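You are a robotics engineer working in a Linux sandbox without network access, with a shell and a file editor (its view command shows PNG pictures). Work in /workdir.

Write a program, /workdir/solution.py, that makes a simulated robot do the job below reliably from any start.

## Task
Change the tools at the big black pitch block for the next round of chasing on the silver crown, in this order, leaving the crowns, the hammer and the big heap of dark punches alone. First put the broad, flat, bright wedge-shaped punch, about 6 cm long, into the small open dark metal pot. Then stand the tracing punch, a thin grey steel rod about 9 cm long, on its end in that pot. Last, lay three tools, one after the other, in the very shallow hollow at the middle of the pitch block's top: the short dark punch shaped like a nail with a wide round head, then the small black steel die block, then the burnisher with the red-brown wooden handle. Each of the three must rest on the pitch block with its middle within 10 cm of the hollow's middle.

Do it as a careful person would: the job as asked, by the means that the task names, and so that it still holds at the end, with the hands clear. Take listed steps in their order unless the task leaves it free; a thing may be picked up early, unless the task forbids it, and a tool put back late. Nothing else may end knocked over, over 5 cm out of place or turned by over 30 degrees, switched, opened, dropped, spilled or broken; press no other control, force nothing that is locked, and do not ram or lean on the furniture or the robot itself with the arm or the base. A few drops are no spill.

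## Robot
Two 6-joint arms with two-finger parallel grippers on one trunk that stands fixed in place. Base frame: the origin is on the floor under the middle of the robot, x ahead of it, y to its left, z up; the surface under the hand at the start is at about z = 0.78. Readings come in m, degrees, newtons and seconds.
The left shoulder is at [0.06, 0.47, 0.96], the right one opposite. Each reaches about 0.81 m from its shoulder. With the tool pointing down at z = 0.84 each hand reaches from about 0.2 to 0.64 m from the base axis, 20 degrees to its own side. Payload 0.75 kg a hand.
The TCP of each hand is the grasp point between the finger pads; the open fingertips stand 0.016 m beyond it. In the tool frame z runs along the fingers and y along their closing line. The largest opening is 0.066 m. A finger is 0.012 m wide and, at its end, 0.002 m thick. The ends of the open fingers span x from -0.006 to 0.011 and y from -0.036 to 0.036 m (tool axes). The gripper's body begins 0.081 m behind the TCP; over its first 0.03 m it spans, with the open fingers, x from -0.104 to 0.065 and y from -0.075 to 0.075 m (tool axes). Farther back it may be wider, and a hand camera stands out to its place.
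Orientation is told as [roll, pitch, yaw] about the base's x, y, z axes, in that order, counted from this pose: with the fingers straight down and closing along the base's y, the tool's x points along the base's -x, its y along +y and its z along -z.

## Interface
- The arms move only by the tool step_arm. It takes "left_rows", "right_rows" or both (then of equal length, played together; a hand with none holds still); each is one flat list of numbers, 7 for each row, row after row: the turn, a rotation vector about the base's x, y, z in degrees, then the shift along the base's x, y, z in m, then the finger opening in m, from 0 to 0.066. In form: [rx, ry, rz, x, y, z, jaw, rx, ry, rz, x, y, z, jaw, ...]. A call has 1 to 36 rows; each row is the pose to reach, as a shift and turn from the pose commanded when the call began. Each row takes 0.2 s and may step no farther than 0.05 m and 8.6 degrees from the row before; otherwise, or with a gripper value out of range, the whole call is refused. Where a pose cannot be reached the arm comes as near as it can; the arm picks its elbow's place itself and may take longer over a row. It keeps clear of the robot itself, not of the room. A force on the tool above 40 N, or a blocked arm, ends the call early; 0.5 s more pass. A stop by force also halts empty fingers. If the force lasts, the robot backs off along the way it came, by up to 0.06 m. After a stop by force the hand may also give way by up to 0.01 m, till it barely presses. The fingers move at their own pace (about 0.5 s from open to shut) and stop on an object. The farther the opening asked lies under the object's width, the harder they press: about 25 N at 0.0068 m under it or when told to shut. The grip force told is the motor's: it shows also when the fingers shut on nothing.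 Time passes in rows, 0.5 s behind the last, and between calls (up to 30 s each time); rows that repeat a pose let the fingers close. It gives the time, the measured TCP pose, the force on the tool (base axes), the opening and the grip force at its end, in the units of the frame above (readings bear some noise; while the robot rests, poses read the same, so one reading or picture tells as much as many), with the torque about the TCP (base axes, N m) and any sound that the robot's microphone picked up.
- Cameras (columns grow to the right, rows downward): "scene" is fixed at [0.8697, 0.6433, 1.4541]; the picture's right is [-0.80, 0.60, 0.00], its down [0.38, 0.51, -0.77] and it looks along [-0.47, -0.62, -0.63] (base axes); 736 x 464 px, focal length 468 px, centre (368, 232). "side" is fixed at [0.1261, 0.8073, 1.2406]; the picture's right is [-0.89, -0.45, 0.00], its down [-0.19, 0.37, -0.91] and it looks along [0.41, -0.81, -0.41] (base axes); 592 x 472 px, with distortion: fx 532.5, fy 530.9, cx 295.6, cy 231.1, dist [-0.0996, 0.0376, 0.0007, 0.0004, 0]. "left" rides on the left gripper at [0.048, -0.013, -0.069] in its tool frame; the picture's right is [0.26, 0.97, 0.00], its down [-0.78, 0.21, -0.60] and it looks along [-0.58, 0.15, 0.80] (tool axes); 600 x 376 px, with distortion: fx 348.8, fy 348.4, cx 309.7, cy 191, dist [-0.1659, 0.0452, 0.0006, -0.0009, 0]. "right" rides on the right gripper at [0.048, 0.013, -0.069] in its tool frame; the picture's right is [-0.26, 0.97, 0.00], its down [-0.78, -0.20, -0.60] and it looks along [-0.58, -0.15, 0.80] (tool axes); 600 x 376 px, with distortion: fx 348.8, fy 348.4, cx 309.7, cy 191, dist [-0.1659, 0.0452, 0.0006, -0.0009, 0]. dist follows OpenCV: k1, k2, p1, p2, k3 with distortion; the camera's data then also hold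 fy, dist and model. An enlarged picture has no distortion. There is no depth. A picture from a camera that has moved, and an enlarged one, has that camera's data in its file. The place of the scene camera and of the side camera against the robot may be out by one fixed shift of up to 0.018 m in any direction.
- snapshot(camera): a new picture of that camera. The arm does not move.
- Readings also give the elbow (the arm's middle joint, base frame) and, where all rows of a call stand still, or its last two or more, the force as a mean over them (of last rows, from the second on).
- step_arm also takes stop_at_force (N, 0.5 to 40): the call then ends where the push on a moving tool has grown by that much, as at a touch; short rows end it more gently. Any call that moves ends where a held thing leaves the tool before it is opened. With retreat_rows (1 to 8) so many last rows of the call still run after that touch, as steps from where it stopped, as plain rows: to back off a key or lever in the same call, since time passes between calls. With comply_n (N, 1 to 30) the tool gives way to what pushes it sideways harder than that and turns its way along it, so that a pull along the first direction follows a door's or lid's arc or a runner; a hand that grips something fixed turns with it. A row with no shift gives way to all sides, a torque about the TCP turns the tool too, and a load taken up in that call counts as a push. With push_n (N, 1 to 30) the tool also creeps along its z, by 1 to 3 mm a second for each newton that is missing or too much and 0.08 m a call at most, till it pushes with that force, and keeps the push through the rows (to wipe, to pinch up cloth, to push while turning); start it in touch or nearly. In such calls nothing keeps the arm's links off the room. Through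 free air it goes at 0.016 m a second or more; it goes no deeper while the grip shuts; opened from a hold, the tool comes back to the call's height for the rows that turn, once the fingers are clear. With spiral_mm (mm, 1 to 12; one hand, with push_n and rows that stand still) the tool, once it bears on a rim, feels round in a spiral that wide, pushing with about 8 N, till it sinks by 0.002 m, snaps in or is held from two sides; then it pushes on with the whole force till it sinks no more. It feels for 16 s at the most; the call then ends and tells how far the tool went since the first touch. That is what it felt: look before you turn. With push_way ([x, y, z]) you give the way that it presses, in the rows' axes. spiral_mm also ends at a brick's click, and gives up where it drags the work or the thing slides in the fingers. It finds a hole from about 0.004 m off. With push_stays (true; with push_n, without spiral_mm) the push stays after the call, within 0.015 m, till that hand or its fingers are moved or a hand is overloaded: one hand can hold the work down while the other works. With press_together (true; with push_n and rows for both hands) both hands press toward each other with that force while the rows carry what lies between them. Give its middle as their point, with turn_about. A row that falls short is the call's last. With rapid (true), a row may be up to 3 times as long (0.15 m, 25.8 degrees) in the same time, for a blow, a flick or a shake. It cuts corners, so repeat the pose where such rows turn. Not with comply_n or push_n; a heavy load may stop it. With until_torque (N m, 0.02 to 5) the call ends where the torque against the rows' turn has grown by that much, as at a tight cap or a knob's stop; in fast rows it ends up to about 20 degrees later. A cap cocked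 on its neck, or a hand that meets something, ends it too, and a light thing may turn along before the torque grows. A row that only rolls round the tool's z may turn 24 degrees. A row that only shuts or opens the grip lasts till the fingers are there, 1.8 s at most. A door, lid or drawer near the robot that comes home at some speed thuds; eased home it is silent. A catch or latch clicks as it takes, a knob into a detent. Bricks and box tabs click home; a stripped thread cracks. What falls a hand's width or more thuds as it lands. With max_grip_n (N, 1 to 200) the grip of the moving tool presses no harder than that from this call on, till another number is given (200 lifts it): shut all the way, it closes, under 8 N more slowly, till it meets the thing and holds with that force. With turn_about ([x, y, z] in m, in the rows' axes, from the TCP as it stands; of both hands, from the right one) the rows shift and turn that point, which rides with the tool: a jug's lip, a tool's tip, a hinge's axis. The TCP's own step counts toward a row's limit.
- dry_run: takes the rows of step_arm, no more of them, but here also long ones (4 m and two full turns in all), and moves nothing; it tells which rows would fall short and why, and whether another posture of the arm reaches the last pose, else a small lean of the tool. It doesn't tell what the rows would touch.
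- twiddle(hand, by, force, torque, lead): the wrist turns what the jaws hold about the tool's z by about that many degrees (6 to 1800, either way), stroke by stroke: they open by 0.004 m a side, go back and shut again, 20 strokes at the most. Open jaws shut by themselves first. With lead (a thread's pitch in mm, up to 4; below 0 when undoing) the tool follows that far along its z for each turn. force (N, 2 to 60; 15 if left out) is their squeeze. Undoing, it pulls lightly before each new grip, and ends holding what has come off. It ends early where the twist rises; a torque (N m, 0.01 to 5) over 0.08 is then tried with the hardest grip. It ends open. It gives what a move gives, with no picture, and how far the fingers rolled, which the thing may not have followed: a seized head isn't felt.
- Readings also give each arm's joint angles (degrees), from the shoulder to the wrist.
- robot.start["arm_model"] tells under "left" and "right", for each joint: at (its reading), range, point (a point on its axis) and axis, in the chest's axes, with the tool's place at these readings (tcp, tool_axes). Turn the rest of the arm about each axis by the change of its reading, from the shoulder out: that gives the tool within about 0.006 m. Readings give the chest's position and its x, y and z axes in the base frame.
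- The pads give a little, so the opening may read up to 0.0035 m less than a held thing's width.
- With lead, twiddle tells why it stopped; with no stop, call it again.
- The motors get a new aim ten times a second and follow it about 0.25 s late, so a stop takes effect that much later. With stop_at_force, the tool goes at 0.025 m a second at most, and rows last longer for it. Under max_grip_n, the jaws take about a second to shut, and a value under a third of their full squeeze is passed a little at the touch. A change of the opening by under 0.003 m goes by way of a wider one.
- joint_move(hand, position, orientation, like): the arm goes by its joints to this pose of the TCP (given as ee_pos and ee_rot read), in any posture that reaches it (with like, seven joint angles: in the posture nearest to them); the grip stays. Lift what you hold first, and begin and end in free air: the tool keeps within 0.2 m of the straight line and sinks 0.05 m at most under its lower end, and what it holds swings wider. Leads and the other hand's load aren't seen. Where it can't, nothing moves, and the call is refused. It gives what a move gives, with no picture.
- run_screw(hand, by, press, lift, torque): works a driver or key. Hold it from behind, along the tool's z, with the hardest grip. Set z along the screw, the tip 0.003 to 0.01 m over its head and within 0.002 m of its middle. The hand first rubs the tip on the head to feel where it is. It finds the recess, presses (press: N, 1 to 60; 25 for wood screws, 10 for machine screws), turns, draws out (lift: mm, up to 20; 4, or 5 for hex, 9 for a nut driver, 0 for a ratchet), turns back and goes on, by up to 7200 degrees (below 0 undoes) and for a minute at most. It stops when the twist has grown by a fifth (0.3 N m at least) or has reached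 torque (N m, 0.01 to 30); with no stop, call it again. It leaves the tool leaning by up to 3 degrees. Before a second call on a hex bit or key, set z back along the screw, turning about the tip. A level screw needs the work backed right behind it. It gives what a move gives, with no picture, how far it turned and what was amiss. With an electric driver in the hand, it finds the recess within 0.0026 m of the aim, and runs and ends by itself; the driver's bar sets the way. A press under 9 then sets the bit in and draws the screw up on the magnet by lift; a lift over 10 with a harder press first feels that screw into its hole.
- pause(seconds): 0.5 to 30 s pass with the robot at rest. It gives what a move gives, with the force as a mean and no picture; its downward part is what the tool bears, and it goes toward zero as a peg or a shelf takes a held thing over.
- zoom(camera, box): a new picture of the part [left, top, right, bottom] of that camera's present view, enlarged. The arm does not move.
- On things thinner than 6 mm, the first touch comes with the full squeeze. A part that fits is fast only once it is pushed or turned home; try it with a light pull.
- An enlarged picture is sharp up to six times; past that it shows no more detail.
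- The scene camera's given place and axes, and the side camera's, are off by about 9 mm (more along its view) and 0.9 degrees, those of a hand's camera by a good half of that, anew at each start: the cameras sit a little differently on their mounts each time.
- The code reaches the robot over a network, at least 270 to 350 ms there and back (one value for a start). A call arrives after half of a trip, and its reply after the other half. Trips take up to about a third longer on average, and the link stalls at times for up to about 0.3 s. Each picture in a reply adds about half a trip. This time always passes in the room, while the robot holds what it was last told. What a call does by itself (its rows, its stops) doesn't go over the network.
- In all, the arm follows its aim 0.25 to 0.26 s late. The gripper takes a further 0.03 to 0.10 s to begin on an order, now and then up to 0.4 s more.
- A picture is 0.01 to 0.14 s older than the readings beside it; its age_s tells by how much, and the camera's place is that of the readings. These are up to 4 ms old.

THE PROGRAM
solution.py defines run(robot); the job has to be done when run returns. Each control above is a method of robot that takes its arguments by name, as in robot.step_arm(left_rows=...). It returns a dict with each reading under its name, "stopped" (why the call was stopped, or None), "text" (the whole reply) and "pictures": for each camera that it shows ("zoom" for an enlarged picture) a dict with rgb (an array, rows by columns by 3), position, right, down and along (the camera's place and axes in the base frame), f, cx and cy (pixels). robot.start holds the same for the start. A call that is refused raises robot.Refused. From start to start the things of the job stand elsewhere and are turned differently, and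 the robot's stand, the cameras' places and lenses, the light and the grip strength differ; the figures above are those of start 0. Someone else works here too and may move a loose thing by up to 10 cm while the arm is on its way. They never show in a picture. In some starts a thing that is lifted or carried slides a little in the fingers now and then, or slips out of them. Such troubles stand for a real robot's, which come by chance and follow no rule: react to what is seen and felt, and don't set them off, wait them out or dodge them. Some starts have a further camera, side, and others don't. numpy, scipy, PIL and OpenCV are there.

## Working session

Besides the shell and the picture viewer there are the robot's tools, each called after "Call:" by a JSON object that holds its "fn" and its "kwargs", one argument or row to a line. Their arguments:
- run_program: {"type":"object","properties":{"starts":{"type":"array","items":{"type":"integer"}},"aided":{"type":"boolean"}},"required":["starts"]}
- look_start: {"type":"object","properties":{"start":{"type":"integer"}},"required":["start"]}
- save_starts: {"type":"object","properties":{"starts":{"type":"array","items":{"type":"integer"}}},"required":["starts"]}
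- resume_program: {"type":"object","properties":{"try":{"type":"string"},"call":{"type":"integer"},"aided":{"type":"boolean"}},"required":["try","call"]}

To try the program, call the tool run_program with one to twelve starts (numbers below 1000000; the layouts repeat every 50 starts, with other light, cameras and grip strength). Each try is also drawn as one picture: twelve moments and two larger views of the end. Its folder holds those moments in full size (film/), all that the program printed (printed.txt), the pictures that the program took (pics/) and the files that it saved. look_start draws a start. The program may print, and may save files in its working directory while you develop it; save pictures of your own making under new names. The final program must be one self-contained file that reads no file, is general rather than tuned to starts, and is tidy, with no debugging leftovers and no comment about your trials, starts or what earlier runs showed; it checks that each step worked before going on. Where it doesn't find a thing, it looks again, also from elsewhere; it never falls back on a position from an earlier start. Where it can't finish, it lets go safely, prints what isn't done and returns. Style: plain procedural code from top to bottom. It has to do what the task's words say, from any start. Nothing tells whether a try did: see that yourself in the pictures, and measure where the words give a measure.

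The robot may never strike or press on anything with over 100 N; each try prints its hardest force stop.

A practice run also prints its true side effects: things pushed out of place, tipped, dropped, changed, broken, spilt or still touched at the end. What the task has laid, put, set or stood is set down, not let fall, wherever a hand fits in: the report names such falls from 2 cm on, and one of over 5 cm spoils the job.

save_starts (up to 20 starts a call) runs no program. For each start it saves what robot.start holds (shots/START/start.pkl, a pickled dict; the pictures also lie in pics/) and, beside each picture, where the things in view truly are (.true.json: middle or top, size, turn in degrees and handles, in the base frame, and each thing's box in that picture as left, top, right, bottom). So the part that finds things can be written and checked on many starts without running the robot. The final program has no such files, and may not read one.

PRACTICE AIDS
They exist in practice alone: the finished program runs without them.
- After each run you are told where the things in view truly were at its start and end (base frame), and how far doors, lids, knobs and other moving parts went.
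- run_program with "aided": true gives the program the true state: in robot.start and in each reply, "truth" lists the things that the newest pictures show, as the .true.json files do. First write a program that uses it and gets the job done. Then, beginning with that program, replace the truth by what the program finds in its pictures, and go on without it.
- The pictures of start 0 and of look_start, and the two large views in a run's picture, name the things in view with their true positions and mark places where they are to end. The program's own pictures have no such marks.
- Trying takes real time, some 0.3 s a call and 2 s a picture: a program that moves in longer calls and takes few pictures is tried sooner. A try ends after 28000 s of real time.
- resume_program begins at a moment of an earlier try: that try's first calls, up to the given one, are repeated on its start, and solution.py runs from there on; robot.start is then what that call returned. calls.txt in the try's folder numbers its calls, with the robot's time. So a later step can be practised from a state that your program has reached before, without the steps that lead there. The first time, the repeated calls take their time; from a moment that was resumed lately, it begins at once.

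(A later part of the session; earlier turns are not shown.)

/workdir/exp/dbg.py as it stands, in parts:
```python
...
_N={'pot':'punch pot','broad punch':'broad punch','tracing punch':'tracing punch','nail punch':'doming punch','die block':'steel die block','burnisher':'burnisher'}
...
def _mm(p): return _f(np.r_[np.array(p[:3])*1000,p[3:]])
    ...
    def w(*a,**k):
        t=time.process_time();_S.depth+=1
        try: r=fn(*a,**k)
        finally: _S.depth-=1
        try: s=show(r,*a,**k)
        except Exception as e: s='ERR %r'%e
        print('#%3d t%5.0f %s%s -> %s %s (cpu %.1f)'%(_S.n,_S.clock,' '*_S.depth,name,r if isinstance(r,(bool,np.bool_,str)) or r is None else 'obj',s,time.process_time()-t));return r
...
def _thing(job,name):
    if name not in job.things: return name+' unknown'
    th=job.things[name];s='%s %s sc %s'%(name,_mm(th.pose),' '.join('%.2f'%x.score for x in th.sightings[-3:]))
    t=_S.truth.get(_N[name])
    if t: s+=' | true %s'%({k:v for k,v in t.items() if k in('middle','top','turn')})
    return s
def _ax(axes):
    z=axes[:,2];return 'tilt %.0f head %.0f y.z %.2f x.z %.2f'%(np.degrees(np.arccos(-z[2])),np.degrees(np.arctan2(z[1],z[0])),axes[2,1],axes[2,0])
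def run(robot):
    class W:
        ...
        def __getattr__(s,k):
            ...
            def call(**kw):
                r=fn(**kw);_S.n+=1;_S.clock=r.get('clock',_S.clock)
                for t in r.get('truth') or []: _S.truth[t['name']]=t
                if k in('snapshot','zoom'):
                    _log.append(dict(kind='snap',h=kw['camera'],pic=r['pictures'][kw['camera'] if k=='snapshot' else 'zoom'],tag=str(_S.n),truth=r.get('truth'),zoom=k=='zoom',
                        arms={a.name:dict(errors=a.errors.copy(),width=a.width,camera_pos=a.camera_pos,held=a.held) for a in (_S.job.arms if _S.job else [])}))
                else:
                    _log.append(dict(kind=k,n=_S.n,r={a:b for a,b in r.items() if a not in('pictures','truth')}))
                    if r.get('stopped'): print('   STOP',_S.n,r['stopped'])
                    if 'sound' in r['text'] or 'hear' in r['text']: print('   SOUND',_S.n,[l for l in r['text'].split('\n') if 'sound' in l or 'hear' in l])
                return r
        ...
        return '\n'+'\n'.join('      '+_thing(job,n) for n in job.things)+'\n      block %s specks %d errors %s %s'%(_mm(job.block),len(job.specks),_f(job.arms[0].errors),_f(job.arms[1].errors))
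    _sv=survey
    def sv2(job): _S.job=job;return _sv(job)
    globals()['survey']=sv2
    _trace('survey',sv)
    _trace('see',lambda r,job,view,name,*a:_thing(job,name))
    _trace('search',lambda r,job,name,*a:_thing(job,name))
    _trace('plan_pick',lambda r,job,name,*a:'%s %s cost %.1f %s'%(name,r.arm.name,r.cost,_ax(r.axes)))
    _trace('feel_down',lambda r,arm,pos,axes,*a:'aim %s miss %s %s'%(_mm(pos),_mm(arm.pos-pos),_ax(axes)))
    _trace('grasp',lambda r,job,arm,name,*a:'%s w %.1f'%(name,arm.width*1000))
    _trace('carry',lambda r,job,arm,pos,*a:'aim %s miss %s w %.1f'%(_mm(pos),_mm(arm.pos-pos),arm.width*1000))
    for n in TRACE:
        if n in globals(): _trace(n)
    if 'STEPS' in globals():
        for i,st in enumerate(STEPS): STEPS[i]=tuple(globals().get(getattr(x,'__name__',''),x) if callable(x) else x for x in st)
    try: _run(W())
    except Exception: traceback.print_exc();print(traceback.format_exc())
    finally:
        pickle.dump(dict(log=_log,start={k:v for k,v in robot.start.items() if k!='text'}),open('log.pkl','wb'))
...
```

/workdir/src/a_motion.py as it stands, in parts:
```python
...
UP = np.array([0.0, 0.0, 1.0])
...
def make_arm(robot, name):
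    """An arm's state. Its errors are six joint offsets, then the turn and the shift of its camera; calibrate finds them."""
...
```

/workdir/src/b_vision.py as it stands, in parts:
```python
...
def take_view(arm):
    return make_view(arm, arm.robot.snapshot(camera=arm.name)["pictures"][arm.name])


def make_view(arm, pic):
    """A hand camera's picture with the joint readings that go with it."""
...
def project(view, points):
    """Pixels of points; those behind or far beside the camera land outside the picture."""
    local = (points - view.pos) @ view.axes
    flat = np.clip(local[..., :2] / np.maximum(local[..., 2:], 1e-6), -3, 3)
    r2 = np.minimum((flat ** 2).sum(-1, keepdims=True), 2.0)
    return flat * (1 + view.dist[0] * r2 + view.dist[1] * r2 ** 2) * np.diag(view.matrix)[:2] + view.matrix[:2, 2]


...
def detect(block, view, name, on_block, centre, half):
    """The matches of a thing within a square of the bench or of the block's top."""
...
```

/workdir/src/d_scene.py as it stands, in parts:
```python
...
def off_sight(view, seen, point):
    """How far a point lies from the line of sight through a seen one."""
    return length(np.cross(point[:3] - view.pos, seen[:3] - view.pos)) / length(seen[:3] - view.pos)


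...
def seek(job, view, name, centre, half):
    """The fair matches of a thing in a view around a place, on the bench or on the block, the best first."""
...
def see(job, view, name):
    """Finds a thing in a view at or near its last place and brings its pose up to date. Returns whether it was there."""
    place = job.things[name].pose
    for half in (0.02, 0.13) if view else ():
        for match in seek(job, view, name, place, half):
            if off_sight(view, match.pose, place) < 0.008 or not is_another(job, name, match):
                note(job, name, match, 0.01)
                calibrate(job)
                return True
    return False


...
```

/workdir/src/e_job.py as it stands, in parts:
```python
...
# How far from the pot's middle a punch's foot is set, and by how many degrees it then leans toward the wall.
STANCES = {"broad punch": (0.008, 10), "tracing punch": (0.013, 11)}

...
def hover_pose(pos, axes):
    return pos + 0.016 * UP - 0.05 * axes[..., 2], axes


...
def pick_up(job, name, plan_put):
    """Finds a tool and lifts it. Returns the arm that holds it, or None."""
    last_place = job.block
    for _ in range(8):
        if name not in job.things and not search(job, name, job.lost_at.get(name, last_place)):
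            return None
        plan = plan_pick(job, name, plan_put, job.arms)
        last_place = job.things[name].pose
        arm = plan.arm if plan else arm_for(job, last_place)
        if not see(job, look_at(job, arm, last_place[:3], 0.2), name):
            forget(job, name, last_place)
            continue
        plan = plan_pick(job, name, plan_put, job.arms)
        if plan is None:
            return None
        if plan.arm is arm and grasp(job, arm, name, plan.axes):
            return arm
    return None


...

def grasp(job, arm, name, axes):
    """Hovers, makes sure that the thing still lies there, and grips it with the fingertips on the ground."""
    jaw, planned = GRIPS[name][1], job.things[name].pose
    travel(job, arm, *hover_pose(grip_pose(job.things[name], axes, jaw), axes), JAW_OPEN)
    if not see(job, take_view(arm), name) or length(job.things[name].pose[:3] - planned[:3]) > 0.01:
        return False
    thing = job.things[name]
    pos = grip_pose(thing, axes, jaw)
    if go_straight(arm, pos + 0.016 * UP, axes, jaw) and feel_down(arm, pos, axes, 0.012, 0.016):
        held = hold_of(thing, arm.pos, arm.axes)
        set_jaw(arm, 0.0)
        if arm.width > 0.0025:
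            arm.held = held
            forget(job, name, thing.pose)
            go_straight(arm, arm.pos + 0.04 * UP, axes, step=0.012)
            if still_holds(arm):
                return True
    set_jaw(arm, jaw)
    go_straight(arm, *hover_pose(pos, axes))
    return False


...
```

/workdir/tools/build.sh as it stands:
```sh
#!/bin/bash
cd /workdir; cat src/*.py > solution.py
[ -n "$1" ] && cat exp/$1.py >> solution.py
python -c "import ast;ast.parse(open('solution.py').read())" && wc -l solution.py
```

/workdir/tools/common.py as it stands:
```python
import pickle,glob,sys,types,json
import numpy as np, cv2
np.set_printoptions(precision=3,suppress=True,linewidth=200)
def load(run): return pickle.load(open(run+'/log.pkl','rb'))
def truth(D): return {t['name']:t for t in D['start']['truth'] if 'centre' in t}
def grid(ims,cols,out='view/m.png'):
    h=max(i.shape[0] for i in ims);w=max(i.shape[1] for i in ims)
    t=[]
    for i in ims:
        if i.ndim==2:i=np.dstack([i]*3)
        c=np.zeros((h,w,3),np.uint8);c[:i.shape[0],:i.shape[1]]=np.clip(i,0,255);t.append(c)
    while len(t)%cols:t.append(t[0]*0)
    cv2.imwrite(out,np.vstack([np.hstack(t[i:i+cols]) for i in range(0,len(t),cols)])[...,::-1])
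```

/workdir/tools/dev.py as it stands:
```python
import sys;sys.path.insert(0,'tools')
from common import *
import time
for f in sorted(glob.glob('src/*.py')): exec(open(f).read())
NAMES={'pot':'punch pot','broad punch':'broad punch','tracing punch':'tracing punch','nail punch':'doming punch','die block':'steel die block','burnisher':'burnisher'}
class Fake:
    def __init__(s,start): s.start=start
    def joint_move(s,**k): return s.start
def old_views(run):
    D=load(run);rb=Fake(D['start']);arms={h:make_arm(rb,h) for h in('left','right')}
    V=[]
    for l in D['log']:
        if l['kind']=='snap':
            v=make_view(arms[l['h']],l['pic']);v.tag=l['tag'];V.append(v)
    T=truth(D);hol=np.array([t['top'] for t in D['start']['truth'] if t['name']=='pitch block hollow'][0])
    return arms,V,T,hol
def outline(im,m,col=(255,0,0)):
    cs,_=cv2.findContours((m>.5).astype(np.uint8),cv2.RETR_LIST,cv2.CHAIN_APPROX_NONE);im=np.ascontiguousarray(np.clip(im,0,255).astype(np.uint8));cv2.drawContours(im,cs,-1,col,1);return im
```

View /workdir/view/m.png

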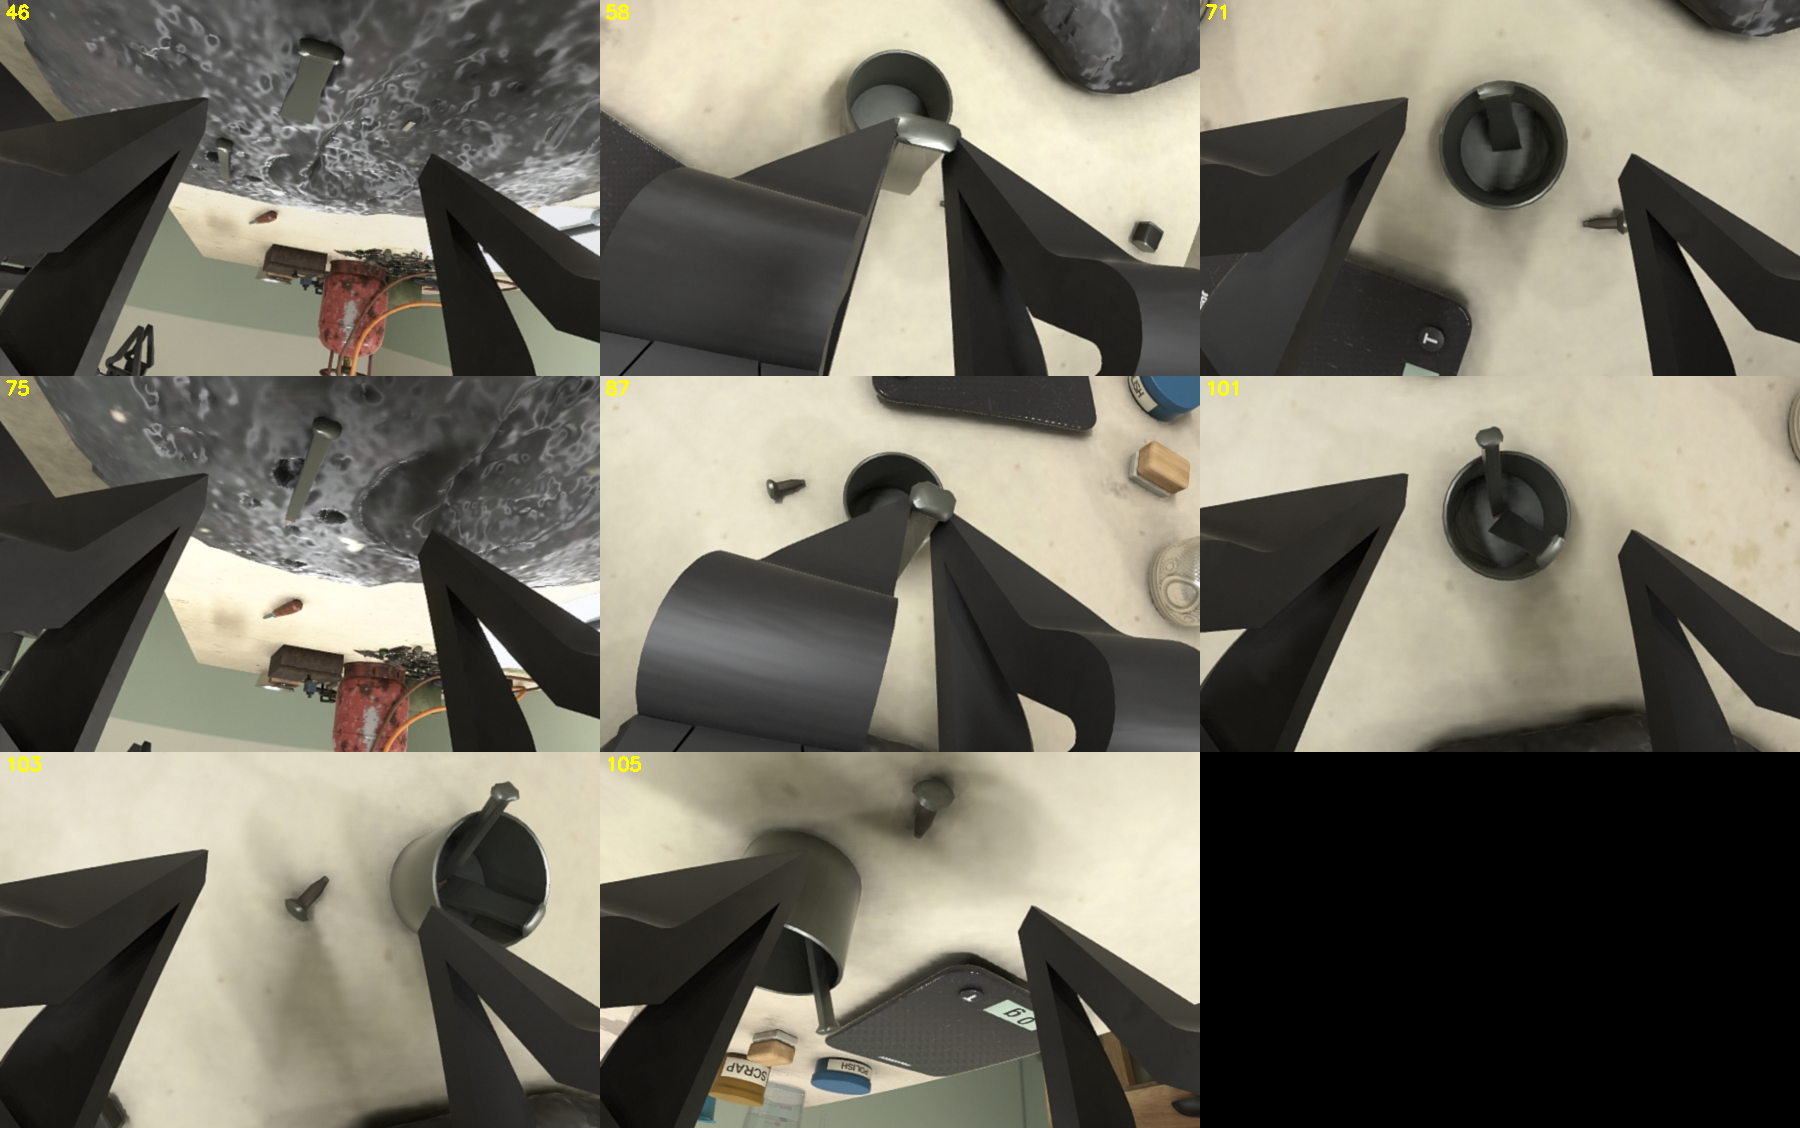

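```bash
cd /workdir && python - <<'EOF'
import re
s=open('exp/dbg.py').read()
s=s.replace("""r={a:b for a,b in r.items() if a not in('pictures','truth')}))""","""r={a:b for a,b in r.items() if a not in('pictures',)}))""")
s=s.replace("""    if t: s+=' | true %s'%({k:v for k,v in t.items() if k in('middle','top','turn')})
    return s""","""    return s+_true(name)
def _true(name):
    t=_S.truth.get(_N[name])
    return ' | true %s y%.0f t%.0f #%d'%(_mm(t['centre']),t['yaw'],t.get('tilt',0),t['n']) if t else ''
def _held(arm):
    if not arm.held: return ''
    h=arm.held;w=arm.axes@h.axes[:,0]
    return ' held %s y%.0f t%.0f'%(_mm(arm.pos+arm.axes@h.pos),np.degrees(np.arctan2(w[1],w[0])),-np.degrees(np.arcsin(w[2])))+_true(h.name)""")
s=s.replace("for t in r.get('truth') or []: _S.truth[t['name']]=t","for t in r.get('truth') or []:\n                    if 'centre' in t: _S.truth[t['name']]=dict(t,n=_S.n)")
s=s.replace("""_mm(arm.pos-pos),_ax(axes)))""","""_mm(arm.pos-pos),_ax(axes))+_held(arm))""")
s=s.replace("""'%s w %.1f'%(name,arm.width*1000))""","""'%s w %.1f'%(name,arm.width*1000)+_held(arm))""")
s=s.replace("""_mm(arm.pos-pos),arm.width*1000))""","""_mm(arm.pos-pos),arm.width*1000)+_held(arm))""")
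open('exp/dbg.py','w').write(s)
EOF
cat >> tools/dev.py <<'EOF'
def run_views(run):
    """views of a dbg run with the calibration that was current at the time"""
    D=load('runs/'+run);rb=Fake(D['start']);V={}
    for l in D['log']:
        if l['kind']=='snap' and not l.get('zoom') and l['h'] in('left','right'):
            arm=make_arm(rb,l['h']);a=l['arms'].get(l['h'])
            if a: arm.errors,arm.width,arm.camera_pos,arm.held=a['errors'],a['width'],a['camera_pos'],a['held']
            v=make_view(arm,l['pic']);v.truth={t['name']:t for t in l['truth'] or [] if 'centre' in t};v.tag=l['tag'];V[int(l['tag'])]=v
    hol=[t['top'] for t in D['start'].get('truth',[]) if t['name']=='pitch block hollow']
    return V,(np.r_[hol[0][:2],0,0] if hol else None),D
EOF
cat > tools/t7.py <<'EOF'
exec(open('tools/dev.py').read())
V,block,D=run_views('011_start0')
ims=[]
for n in (103,105,107):
    v=V[n];t=v.truth['doming punch']
    for m in detect(block,v,'nail punch',False,np.array(t['centre']),0.02): print(n,m.score,m.pose,m.seen,m.alone,t['centre'],t['yaw'])
    p=project(v,np.array(t['centre'])).astype(int)
    c=v.rgb[max(p[1]-60,0):p[1]+60,p[0]-80:p[0]+80]
    ims.append(cv2.resize(c,None,fx=4,fy=4))
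    r,g,b=np.moveaxis(np.log(c+8),-1,0)
    ims.append(cv2.resize(128+(r-b-np.median(r-b))*600,None,fx=4,fy=4))
grid(ims,2)
EOF
python tools/t7.py
```

```text
103 0.6929017305374146 [ 0.511  0.427  0.796 23.234] 1.0 0.6641727089881897 [0.51, 0.427, 0.785] 22.0
103 0.7092036604881287 [  0.554   0.406   0.799 250.705] 1.0 0.31495946645736694 [0.51, 0.427, 0.785] 22.0
105 0.39176240125335676 [ 0.5    0.421  0.801 26.521] 1.0 0.42303141951560974 [0.51, 0.427, 0.785] 22.0
107 0.7779092497061645 [ 0.51   0.425  0.8   22.941] 1.0 0.7178939580917358 [0.51, 0.427, 0.785] 22.0
107 0.5886573605089533 [ 0.552  0.407  0.8   87.036] 0.933620159803319 0.3260685205459595 [0.51, 0.427, 0.785] 22.0
```

View /workdir/view/m.png

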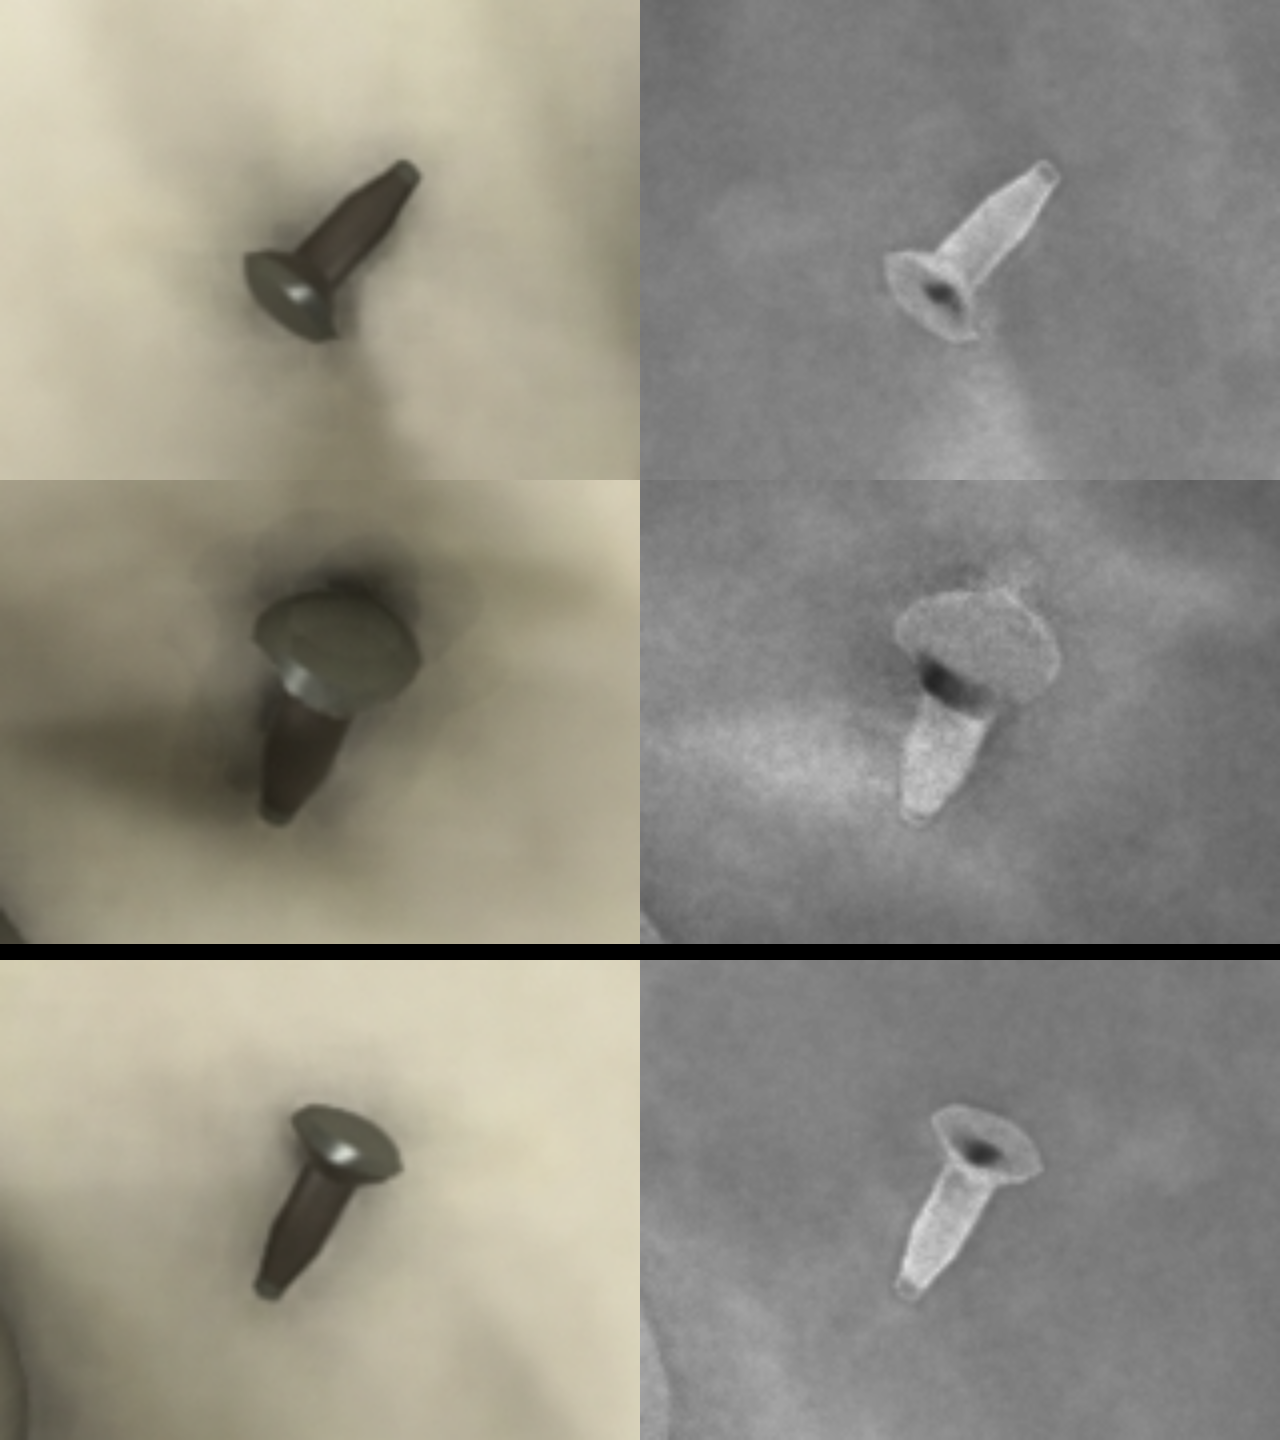

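```bash
cd /workdir && python - <<'EOF'
s=open('src/e_job.py').read()
s=s.replace("    return pos + 0.016 * UP - 0.05 * axes[..., 2], axes","    return pos + 0.016 * UP - 0.075 * axes[..., 2] + 0.02 * axes[..., 0], axes")
s=s.replace("    for _ in range(8):\n        if name not in job.things","    for attempt in range(8):\n        if name not in job.things")
s=s.replace("grasp(job, arm, name, plan.axes):","grasp(job, arm, name, plan.axes, attempt % 2):")
s=s.replace("def grasp(job, arm, name, axes):","def grasp(job, arm, name, axes, trusting):")
s=s.replace("if not see(job, take_view(arm), name) or length","if not (see(job, take_view(arm), name) or trusting) or length")
s=s.replace('"tracing punch": (0.013, 11)','"tracing punch": (0.016, 9)')
open('src/e_job.py','w').write(s)
s=open('src/d_scene.py').read()
s=s.replace("""        for match in seek(job, view, name, place, half):
            if off_sight""","""        for match in sorted(seek(job, view, name, place, half), key=lambda match: off_sight(view, match.pose, place) > 0.008):
            if off_sight""")
open('src/d_scene.py','w').write(s)
EOF
tools/build.sh dbg
```

```text
1103 solution.py
```

Call:
{"fn": "run_program", "kwargs": {
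  "starts": [0,1],
  "aided": true
}}

```text
start 0: the program ran to its end; ended at 375 s after 182 calls; force stops 0; side effects: none; picture: runs/012_start0/film.png
truly, at the start (base frame, m): broad punch middle [0.48, 0.08, 0.854], turned -90.0 degrees; punch pot middle [0.586, 0.401, 0.807], turned 0.0 degrees; tracing punch middle [0.44, -0.04, 0.854], turned -90.0 degrees; punch pot top [0.586, 0.401, 0.784], turned 0.0 degrees; doming punch middle [0.51, 0.427, 0.785], turned 22.0 degrees; pitch block hollow top [0.555, 0.022, 0.842], turned 90.0 degrees; steel die block middle [0.343, 0.358, 0.788], turned -91.0 degrees; burnisher middle [0.491, -0.498, 0.788], turned -105.0 degrees; pitch block middle [0.518, 0.023, 0.819], turned 90.0 degrees; middle left upper drawer middle [0.477, -0.175, 0.637], slid to 0.0 (shut 0.0, open 0.34); far left upper drawer middle [0.477, 0.395, 0.637], slid to 0.0 (shut 0.0, open 0.34); scale tare button middle [0.594, 0.535, 0.799], slid to -0.0 (shut 0.0, open 0.002)
truly, at the end (base frame, m): broad punch middle [0.592, 0.388, 0.812], turned 115.0 degrees; punch pot middle [0.586, 0.401, 0.807], turned 0.0 degrees; tracing punch middle [0.583, 0.404, 0.812], turned -127.0 degrees; punch pot top [0.586, 0.401, 0.784], turned 0.0 degrees; doming punch middle [0.557, 0.089, 0.847], turned -31.0 degrees; pitch block hollow top [0.555, 0.022, 0.842], turned 90.0 degrees; steel die block middle [0.577, 0.029, 0.851], turned -30.0 degrees; burnisher middle [0.552, -0.033, 0.862], turned 15.0 degrees; scale tare button middle [0.594, 0.535, 0.799], slid to -0.0 (shut 0.0, open 0.002); far left upper drawer middle [0.477, 0.395, 0.637], slid to 0.0 (shut 0.0, open 0.34)
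truly, parts that move: middle left upper drawer slides from 0 (shut) to 340 (open) mm: 0 at the start, 0 to 0 on the way, 0 at the end; far left upper drawer slides from 0 (shut) to 340 (open) mm: 0 at the start, 0 to 0 on the way, 0 at the end; scale tare button slides from 0 (shut) to 2 (open) mm: -0 at the start, -0 to -0 on the way, -0 at the end; far left lower drawer slides from 0 (shut) to 340 (open) mm: 0 at the start, 0 to 0 on the way, 0 at the end; middle left lower drawer slides from 0 (shut) to 340 (open) mm: 0 at the start, 0 to 0 on the way, 0 at the end; middle right upper drawer slides from 0 (shut) to 340 (open) mm: 0 at the start, 0 to 0 on the way, 0 at the end
 30 head -94 y.z 0.00 x.z -0.50 (cpu 0.9)
#129 t  270 see -> True die block [346.  357.4 787.6  89.5] sc 0.84 0.82 0.83 | true [343. 358. 788.] y-91 t0 #129 (cpu 0.4)
#129 t  270 plan_pick -> obj die block left cost 0.9 tilt 30 head -90 y.z 0.00 x.z -0.50 (cpu 0.7)
#131 t  275  see -> True die block [346.3 358.  788.   88.8] sc 0.82 0.83 0.90 | true [343. 358. 788.] y-91 t0 #131 (cpu 0.4)
#138 t  285  feel_down -> True aim [346.3 360.7 797.6] miss [-0.5 -0.2  1.5] tilt 30 head -90 y.z 0.00 x.z -0.50 (cpu 0.0)
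#140 t  289 grasp -> True die block w 18.4 held [344.8 358.5 826.1] y89 t0 | true [342. 358. 826.] y-90 t0 #140 (cpu 0.5)
#141 t  294  carry -> True aim [574.7  31.3 887.1] miss [-3.3  2.  -6.2] w 18.4 held [573.4  32.2 869.8] y150 t-1 | true [572.  32. 867.] y-30 t0 #141 (cpu 0.0)
#150 t  306  feel_down -> True aim [574.7  31.3 862.1] miss [ 1.4 -0.5  4. ] tilt 30 head -30 y.z 0.00 x.z -0.50 held [578.3  29.4 855. ] y150 t0 | true [577.  29. 852.] y-30 t1 #150 (cpu 0.0)
#152 t  311  let_go -> None  (cpu 0.0)
#154 t  315  see -> True die block [578.4  27.9 850.4 149.7] sc 0.87 | true [577.  29. 851.] y-30 t4 #154 (cpu 0.6)
#154 t  315 lay_in_hollow -> True  (cpu 0.7)
#154 t  315 plan_pick -> obj burnisher right cost 0.2 tilt 24 head -105 y.z -0.00 x.z 0.41 (cpu 0.3)
#157 t  324 see -> True burnisher [ 491.  -500.3  787.5 -105.2] sc 0.91 0.90 0.89 | true [ 491. -498.  788.] y-105 t3 #157 (cpu 0.8)
#157 t  324 plan_pick -> obj burnisher right cost 0.2 tilt 24 head -105 y.z -0.00 x.z 0.41 (cpu 0.3)
#159 t  332  see -> True burnisher [ 490.9 -500.8  787.6 -105. ] sc 0.90 0.89 0.91 | true [ 491. -498.  788.] y-105 t3 #159 (cpu 0.6)
#168 t  344  feel_down -> True aim [ 497.8 -475.3  795.7] miss [ 0.4 -0.7  0.9] tilt 24 head -105 y.z -0.00 x.z 0.41 (cpu 0.0)
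#170 t  348 grasp -> True burnisher w 17.4 held [ 490.3 -500.6  821.2] y-105 t-0 | true [ 492. -498.  822.] y-104 t3 #170 (cpu 0.7)
#171 t  354  carry -> True aim [531.2 -36.4 884.5] miss [-1.4 -0.2 -5.3] w 16.9 held [554.7 -30.  870.1] y15 t0 | true [550. -32. 869.] y15 t2 #171 (cpu 0.0)
#177 t  362  feel_down -> True aim [531.2 -36.4 859.5] miss [ 0.8 -0.9 14. ] tilt 24 head 15 y.z -0.00 x.z 0.41 held [556.9 -30.6 864.7] y15 t-1 | true [552. -33. 862.] y15 t8 #177 (cpu 0.0)
#179 t  366  let_go -> None  (cpu 0.0)
#181 t  367  see -> True burnisher [554.9 -30.1 852.4  13.8] sc 0.87 | true [552. -33. 862.] y15 t8 #181 (cpu 0.7)
#181 t  367 lay_in_hollow -> True  (cpu 0.8)
END clock 375.3 calls 182 cpu 59

start 1: the program ran to its end; ended at 396 s after 191 calls; force stops 0; side effects: none; picture: runs/012_start1/film.png
truly, at the start (base frame, m): broad punch middle [0.48, 0.08, 0.854], turned -90.0 degrees; punch pot middle [0.633, 0.37, 0.807], turned -151.0 degrees; tracing punch middle [0.44, -0.04, 0.854], turned -90.0 degrees; punch pot top [0.633, 0.37, 0.784], turned -151.0 degrees; doming punch middle [0.45, 0.31, 0.785], turned -28.0 degrees; pitch block hollow top [0.555, 0.022, 0.842], turned 90.0 degrees; steel die block middle [0.395, 0.421, 0.788], turned 27.0 degrees; burnisher middle [0.487, -0.424, 0.788], turned 178.0 degrees; pitch block middle [0.518, 0.023, 0.819], turned 90.0 degrees; silver offcut middle [0.544, 0.055, 0.843], turned 90.0 degrees
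truly, at the end (base frame, m): broad punch middle [0.64, 0.353, 0.814], turned 106.0 degrees; punch pot middle [0.633, 0.37, 0.807], turned -151.0 degrees; tracing punch middle [0.628, 0.392, 0.823], turned -50.0 degrees; punch pot top [0.633, 0.37, 0.784], turned -151.0 degrees; doming punch middle [0.563, 0.091, 0.847], turned -45.0 degrees; pitch block hollow top [0.555, 0.022, 0.842], turned 90.0 degrees; steel die block middle [0.552, 0.01, 0.85], turned -135.0 degrees; burnisher middle [0.548, -0.039, 0.863], turned 14.0 degrees; scale tare button middle [0.594, 0.535, 0.799], slid to -0.0 (shut 0.0, open 0.002)
truly, parts that move: scale tare button slides from 0 (shut) to 2 (open) mm: -0 at the start, -0 to -0 on the way, -0 at the end
0.9 tilt 30 head -58 y.z 0.00 x.z -0.50 (cpu 1.1)
#142 t  291 see -> True die block [398.  419.7 788.1  26.9] sc 0.77 0.73 0.81 | true [395. 421. 788.] y27 t0 #142 (cpu 0.3)
#142 t  291 plan_pick -> obj die block left cost 1.0 tilt 30 head 117 y.z 0.00 x.z -0.50 (cpu 1.1)
#144 t  298  see -> True die block [398.2 418.6 787.3 116.7] sc 0.73 0.81 0.83 | true [395. 421. 788.] y27 t0 #144 (cpu 0.3)
#151 t  308  feel_down -> True aim [399.4 416.3 796.9] miss [-0.8 -0.4  2.4] tilt 30 head 117 y.z 0.00 x.z -0.50 (cpu 0.0)
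#153 t  312 grasp -> True die block w 21.8 held [395.4 418.9 823.7] y117 t-0 | true [393. 421. 824.] y27 t1 #153 (cpu 0.4)
#154 t  318  carry -> True aim [553.6  11.3 888.1] miss [-1.1  0.7 -5.5] w 21.8 held [554.2  10.2 870.4] y-45 t0 | true [553.  12. 870.] y-135 t1 #154 (cpu 0.0)
#163 t  330  feel_down -> True aim [553.6  11.3 863.1] miss [-1.8 -0.9 -0.3] tilt 30 head -45 y.z 0.00 x.z -0.50 held [553.5   8.5 850.7] y-45 t1 | true [552.  10. 851.] y-135 t1 #163 (cpu 0.0)
#165 t  335  let_go -> None  (cpu 0.0)
#167 t  340  see -> True die block [553.5   7.9 850.8  43.3] sc 0.74 | true [552.  10. 850.] y-135 t3 #167 (cpu 0.5)
#167 t  340 lay_in_hollow -> True  (cpu 0.7)
#167 t  340 plan_pick -> obj burnisher right cost 0.3 tilt 24 head 178 y.z -0.00 x.z 0.41 (cpu 0.1)
#170 t  349 see -> True burnisher [ 487.6 -421.7  787.5  177.5] sc 0.89 0.89 0.90 | true [ 487. -424.  788.] y178 t3 #170 (cpu 0.9)
#170 t  349 plan_pick -> obj burnisher right cost 0.3 tilt 24 head 177 y.z -0.00 x.z 0.41 (cpu 0.1)
#172 t  355  see -> True burnisher [ 486.6 -422.5  787.6  177.1] sc 0.89 0.90 0.91 | true [ 487. -424.  788.] y178 t3 #172 (cpu 0.7)
#179 t  366  feel_down -> True aim [ 512.9 -423.8  795.8] miss [-0.7  0.3  1. ] tilt 24 head 177 y.z -0.00 x.z 0.41 (cpu 0.0)
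#181 t  369 grasp -> True burnisher w 17.4 held [ 485.1 -421.5  821.1] y177 t-1 | true [ 486. -422.  822.] y176 t2 #181 (cpu 0.8)
#182 t  377  carry -> True aim [529.9 -47.2 884.6] miss [ 0.2  0.  -2.7] w 17.4 held [555.  -40.8 872.7] y15 t0 | true [548. -41. 875.] y13 t3 #182 (cpu 0.0)
#186 t  382  feel_down -> True aim [529.9 -47.2 859.6] miss [-0.4  0.8 14.6] tilt 24 head 15 y.z 0.00 x.z 0.41 held [554.3 -39.6 865. ] y15 t0 | true [548. -40. 867.] y14 t3 #186 (cpu 0.0)
#188 t  387  let_go -> None  (cpu 0.0)
#190 t  388  see -> True burnisher [554.1 -37.2 852.4  13.3] sc 0.87 | true [548. -39. 863.] y14 t9 #190 (cpu 0.6)
#190 t  388 lay_in_hollow -> True  (cpu 0.7)
END clock 396.3 calls 191 cpu 60
```

```bash
cd /workdir && grep -v plan_pick runs/012_start0/printed.txt | sed -n 9,36p | cut -c1-220; grep -v plan_pick runs/012_start1/printed.txt | sed -n 9,42p | cut -c1-220
```

```text
# 44 t  118 see -> True broad punch [482.7  80.2 855.3 -90.7] sc 0.77 0.67 0.84 | true [480.  80. 854.] y-90 t2 #44 (cpu 0.4)
# 46 t  122  see -> True broad punch [482.3  80.3 856.2 -90.4] sc 0.67 0.84 0.91 | true [480.  80. 854.] y-90 t2 #46 (cpu 0.4)
# 52 t  131  feel_down -> True aim [482.6 107.3 870.1] miss [-0.9  0.7  2.9] tilt 36 head -91 y.z 0.00 x.z -0.59 (cpu 0.0)
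# 54 t  135 grasp -> True broad punch w 15.6 held [481.1  83.  893.6] y-91 t0 | true [480.  81. 891.] y-90 t2 #54 (cpu 0.4)
# 55 t  142  carry -> True aim [565.9 464.2 951.6] miss [-0.3  0.4 -2.3] w 15.6 held [569.5 453.6 919. ] y112 t80 | true [566. 452. 917.] y117 t82 #55 (cpu 0.0)
# 56 t  142  see -> True pot [ 588.5  400.8  834.7 -172.4] sc 0.74 0.58 0.64 | true [586. 401. 807.] y0 t0 #56 (cpu 0.4)
# 57 t  145  carry -> True aim [589.1 399.2 909.4] miss [ 0.9  0.7 -2. ] w 15.6 held [593.9 389.2 877.1] y111 t80 | true [591. 388. 873.] y112 t83 #57 (cpu 0.0)
# 58 t  146  carry -> True aim [589.1 399.2 862.4] miss [-0.3 -0.1 -1.8] w 15.6 held [592.6 388.4 830.4] y110 t80 | true [590. 387. 826.] y111 t82 #58 (cpu 0.0)
# 65 t  155  feel_down -> True aim [589.1 399.2 844.4] miss [2.5 0.3 4.6] tilt 44 head -70 y.z 0.00 x.z 0.69 held [595.8 388.5 818.9] y108 t80 | true [593. 388. 815.] y110 t82 #65 (cpu 0.0)
# 67 t  159  let_go -> None  (cpu 0.0)
# 69 t  161 put_in_pot -> True  (cpu 0.5)
# 71 t  165 see -> True tracing punch [440.  -39.3 855.3 -89.4] sc 0.82 0.72 0.69 | true [440. -40. 854.] y-90 t2 #71 (cpu 0.5)
# 73 t  172  see -> True tracing punch [440.3 -39.9 856.5 -90.6] sc 0.72 0.69 0.88 | true [440. -40. 854.] y-90 t2 #73 (cpu 0.6)
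# 81 t  183  feel_down -> True aim [440.5  -4.9 870.4] miss [ 1.1 -1.8  1.5] tilt 36 head -89 y.z 0.00 x.z -0.59 (cpu 0.0)
# 83 t  187 grasp -> True tracing punch w 8.1 held [440.1 -38.8 893. ] y-90 t1 | true [438. -39. 890.] y-91 t3 #83 (cpu 0.7)
# 84 t  191  carry -> True aim [578.1 343.4 964.8] miss [-0.9 -1.7 -3.7] w 8.1 held [578.9 351.3 925.9] y-101 t81 | true [576. 351. 925.] y-113 t82 #84 (cpu 0.0)
# 85 t  191  see -> True pot [588.7 400.3 835.  155.9] sc 0.58 0.64 0.89 | true [586. 401. 807.] y0 t0 #85 (cpu 0.4)
# 86 t  194  carry -> True aim [590.8 412.4 923.6] miss [ 0.  -2.  -6.1] w 8.1 held [592.3 420.2 882.4] y-104 t81 | true [588. 420. 882.] y-116 t83 #86 (cpu 0.0)
# 87 t  196  carry -> True aim [590.8 412.4 876.6] miss [ 0.6 -1.7 -3.3] w 8.1 held [592.9 420.3 838.1] y-101 t81 | true [589. 420. 838.] y-113 t82 #87 (cpu 0.0)
# 91 t  201  feel_down -> True aim [590.8 412.4 858.6] miss [-0.1  0.4  7.1] tilt 44 head 80 y.z 0.00 x.z 0.70 held [592.3 422.5 830.6] y-101 t81 | true [589. 422. 830.] y-112 t83 #91 (cpu 0.0)
# 93 t  205  let_go -> None  (cpu 0.0)
# 95 t  207 put_in_pot -> True  (cpu 0.5)
# 97 t  210 see -> True nail punch [512.3 425.9 785.3  22.1] sc 0.75 0.74 0.71 | true [510. 427. 785.] y22 t12 #97 (cpu 0.6)
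# 99 t  217  see -> False nail punch [512.3 425.9 785.3  22.1] sc 0.75 0.74 0.71 | true [510. 427. 785.] y22 t12 #99 (cpu 0.7)
# 99 t  217 grasp -> False nail punch w 65.8 (cpu 0.7)
#101 t  221 see -> True nail punch [512.7 426.2 785.3  22.5] sc 0.74 0.71 0.77 | true [510. 427. 785.] y22 t12 #101 (cpu 0.5)
#103 t  225  see -> False nail punch [512.7 426.2 785.3  22.5] sc 0.74 0.71 0.77 | true [510. 427. 785.] y22 t12 #103 (cpu 0.6)
#111 t  236  feel_down -> True aim [512.3 426.1 797.6] miss [0.3 0.2 0.5] tilt 18 head 23 y.z 0.00 x.z -0.31 (cpu 0.0)
# 44 t  118 see -> True broad punch [482.4  78.2 855.6 -90.7] sc 0.78 0.68 0.82 | true [480.  80. 854.] y-90 t2 #44 (cpu 0.5)
# 46 t  122  see -> True broad punch [481.7  78.4 855.4 -90.3] sc 0.68 0.82 0.91 | true [480.  80. 854.] y-90 t2 #46 (cpu 0.3)
# 54 t  134  feel_down -> True aim [481.9 105.4 869.3] miss [ 1.2 -0.3  0.4] tilt 36 head -91 y.z 0.00 x.z -0.59 (cpu 0.0)
# 56 t  138 grasp -> True broad punch w 15.4 held [481.7  80.2 892.2] y-91 t1 | true [479.  81. 891.] y-93 t2 #56 (cpu 0.4)
# 57 t  144  carry -> True aim [623.  432.2 950.4] miss [-0.7 -0.4 -3.5] w 15.4 held [623.7 422.6 918.2] y102 t80 | true [623. 425. 916.] y85 t81 #57 (cpu 0.0)
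# 58 t  144  see -> True pot [635.1 367.7 835.   42.2] sc 0.79 0.77 0.67 | true [633. 370. 807.] y-151 t0 #58 (cpu 0.3)
# 59 t  147  carry -> True aim [635.7 363.7 908.2] miss [-0.1 -0.4 -2.8] w 15.4 held [637.2 354.  876.7] y101 t80 | true [637. 357. 874.] y85 t81 #59 (cpu 0.0)
# 60 t  149  carry -> True aim [635.7 363.7 861.2] miss [-0.9 -1.5 -3.2] w 15.4 held [636.5 353.1 829.3] y100 t80 | true [636. 356. 827.] y84 t81 #60 (cpu 0.0)
# 67 t  158  feel_down -> True aim [635.7 363.7 843.2] miss [ 1.2 -1.9  2.8] tilt 44 head -80 y.z -0.00 x.z 0.69 held [638.9 352.5 817.3] y97 t80 | true [637. 356. 815.] y87 t79 #67 (cpu 0.0)
# 69 t  162  let_go -> None  (cpu 0.0)
# 71 t  164 put_in_pot -> True  (cpu 0.5)
# 73 t  168 see -> True tracing punch [441.  -41.  856.9 -89.6] sc 0.86 0.82 0.65 | true [440. -40. 854.] y-90 t2 #73 (cpu 0.4)
# 75 t  175  see -> True tracing punch [440.9 -41.  856.9 -90.3] sc 0.82 0.65 0.88 | true [440. -40. 854.] y-90 t2 #75 (cpu 0.5)
# 84 t  188  feel_down -> True aim [441.   -4.3 870.3] miss [ 1.7 -0.5  0.2] tilt 42 head -90 y.z 0.00 x.z -0.67 (cpu 0.0)
# 86 t  192 grasp -> True tracing punch w 9.5 held [440.1 -40.5 893.9] y-90 t1 | true [436. -41. 892.] y-94 t3 #86 (cpu 0.6)
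# 87 t  199  carry -> True aim [592.3 484.8 947.5] miss [ 0.4  0.5 -3.1] w 9.5 held [599.4 467.7 910.8] y-67 t81 | true [600. 470. 908.] y-42 t100 #87 (cpu 0.0)
# 88 t  199  see -> True pot [634.8 367.6 835.1 122.9] sc 0.77 0.67 0.74 | true [633. 370. 807.] y-151 t0 #88 (cpu 0.5)
# 89 t  202  carry -> True aim [620.7 406.5 922.2] miss [-0.7  0.9 -3.9] w 9.5 held [626.3 389.8 884.6] y-71 t82 | true [627. 392. 882.] y-45 t100 #89 (cpu 0.0)
# 90 t  204  carry -> True aim [620.7 406.5 875.2] miss [ 1.2  0.6 -3.2] w 9.5 held [628.5 389.4 838.3] y-69 t81 | true [629. 392. 835.] y-44 t100 #90 (cpu 0.0)
# 98 t  214  feel_down -> True aim [620.7 406.5 857.2] miss [1.3 0.6 2.6] tilt 56 head -70 y.z 0.00 x.z 0.83 held [628.8 389.  826.4] y-69 t81 | true [629. 391. 823.] y-49 t101 #98 (cpu 0.0)
#100 t  218  let_go -> None  (cpu 0.0)
#102 t  220 put_in_pot -> True  (cpu 0.6)
#104 t  223 see -> False nail punch [451.5 308.6 784.9 -28.4] sc 0.79 0.77 0.77 | true [450. 310. 785.] y-28 t12 #104 (cpu 0.7)
#110 t  236 search -> True nail punch [453.3 308.7 785.3 -28.1] sc 0.79 | true [450. 310. 785.] y-28 t12 #110 (cpu 2.0)
#112 t  238 see -> True nail punch [453.3 308.6 785.3 -28. ] sc 0.79 0.80 | true [450. 310. 785.] y-28 t12 #112 (cpu 0.4)
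#114 t  242  see -> False nail punch [453.3 308.6 785.3 -28. ] sc 0.79 0.80 | true [450. 310. 785.] y-28 t12 #114 (cpu 0.8)
#122 t  254  feel_down -> True aim [452.9 308.8 797.6] miss [0.3 0.1 0.2] tilt 18 head -28 y.z 0.00 x.z -0.31 (cpu 0.0)
#124 t  258 grasp -> True nail punch w 6.8 held [452.9 310.4 824.3] y-28 t0 | true [449. 313. 825.] y-28 t9 #124 (cpu 0.9)
#125 t  262  carry -> True aim [566.5  89.3 885.7] miss [-1.6  2.  -6.4] w 6.8 held [564.9  91.4 866.9] y-45 t1 | true [562.  95. 867.] y-45 t10 #125 (cpu 0.0)
#136 t  277  feel_down -> True aim [566.5  89.3 860.7] miss [ 0.2 -1.  -0.6] tilt 18 head -45 y.z -0.00 x.z -0.31 held [566.7  88.2 847.7] y-45 t-0 | true [563.  91. 847.] y-45 t9 #136 (cpu 0.0)
#138 t  282  let_go -> None  (cpu 0.0)
#140 t  286  see -> True nail punch [564.5  89.7 848.7 -46. ] sc 0.86 | true [563.  91. 847.] y-45 t9 #140 (cpu 0.8)
#140 t  286 lay_in_hollow -> True  (cpu 0.9)
#142 t  291 see -> True die block [398.  419.7 788.1  26.9] sc 0.77 0.73 0.81 | true [395. 421. 788.] y27 t0 #142 (cpu 0.3)
```

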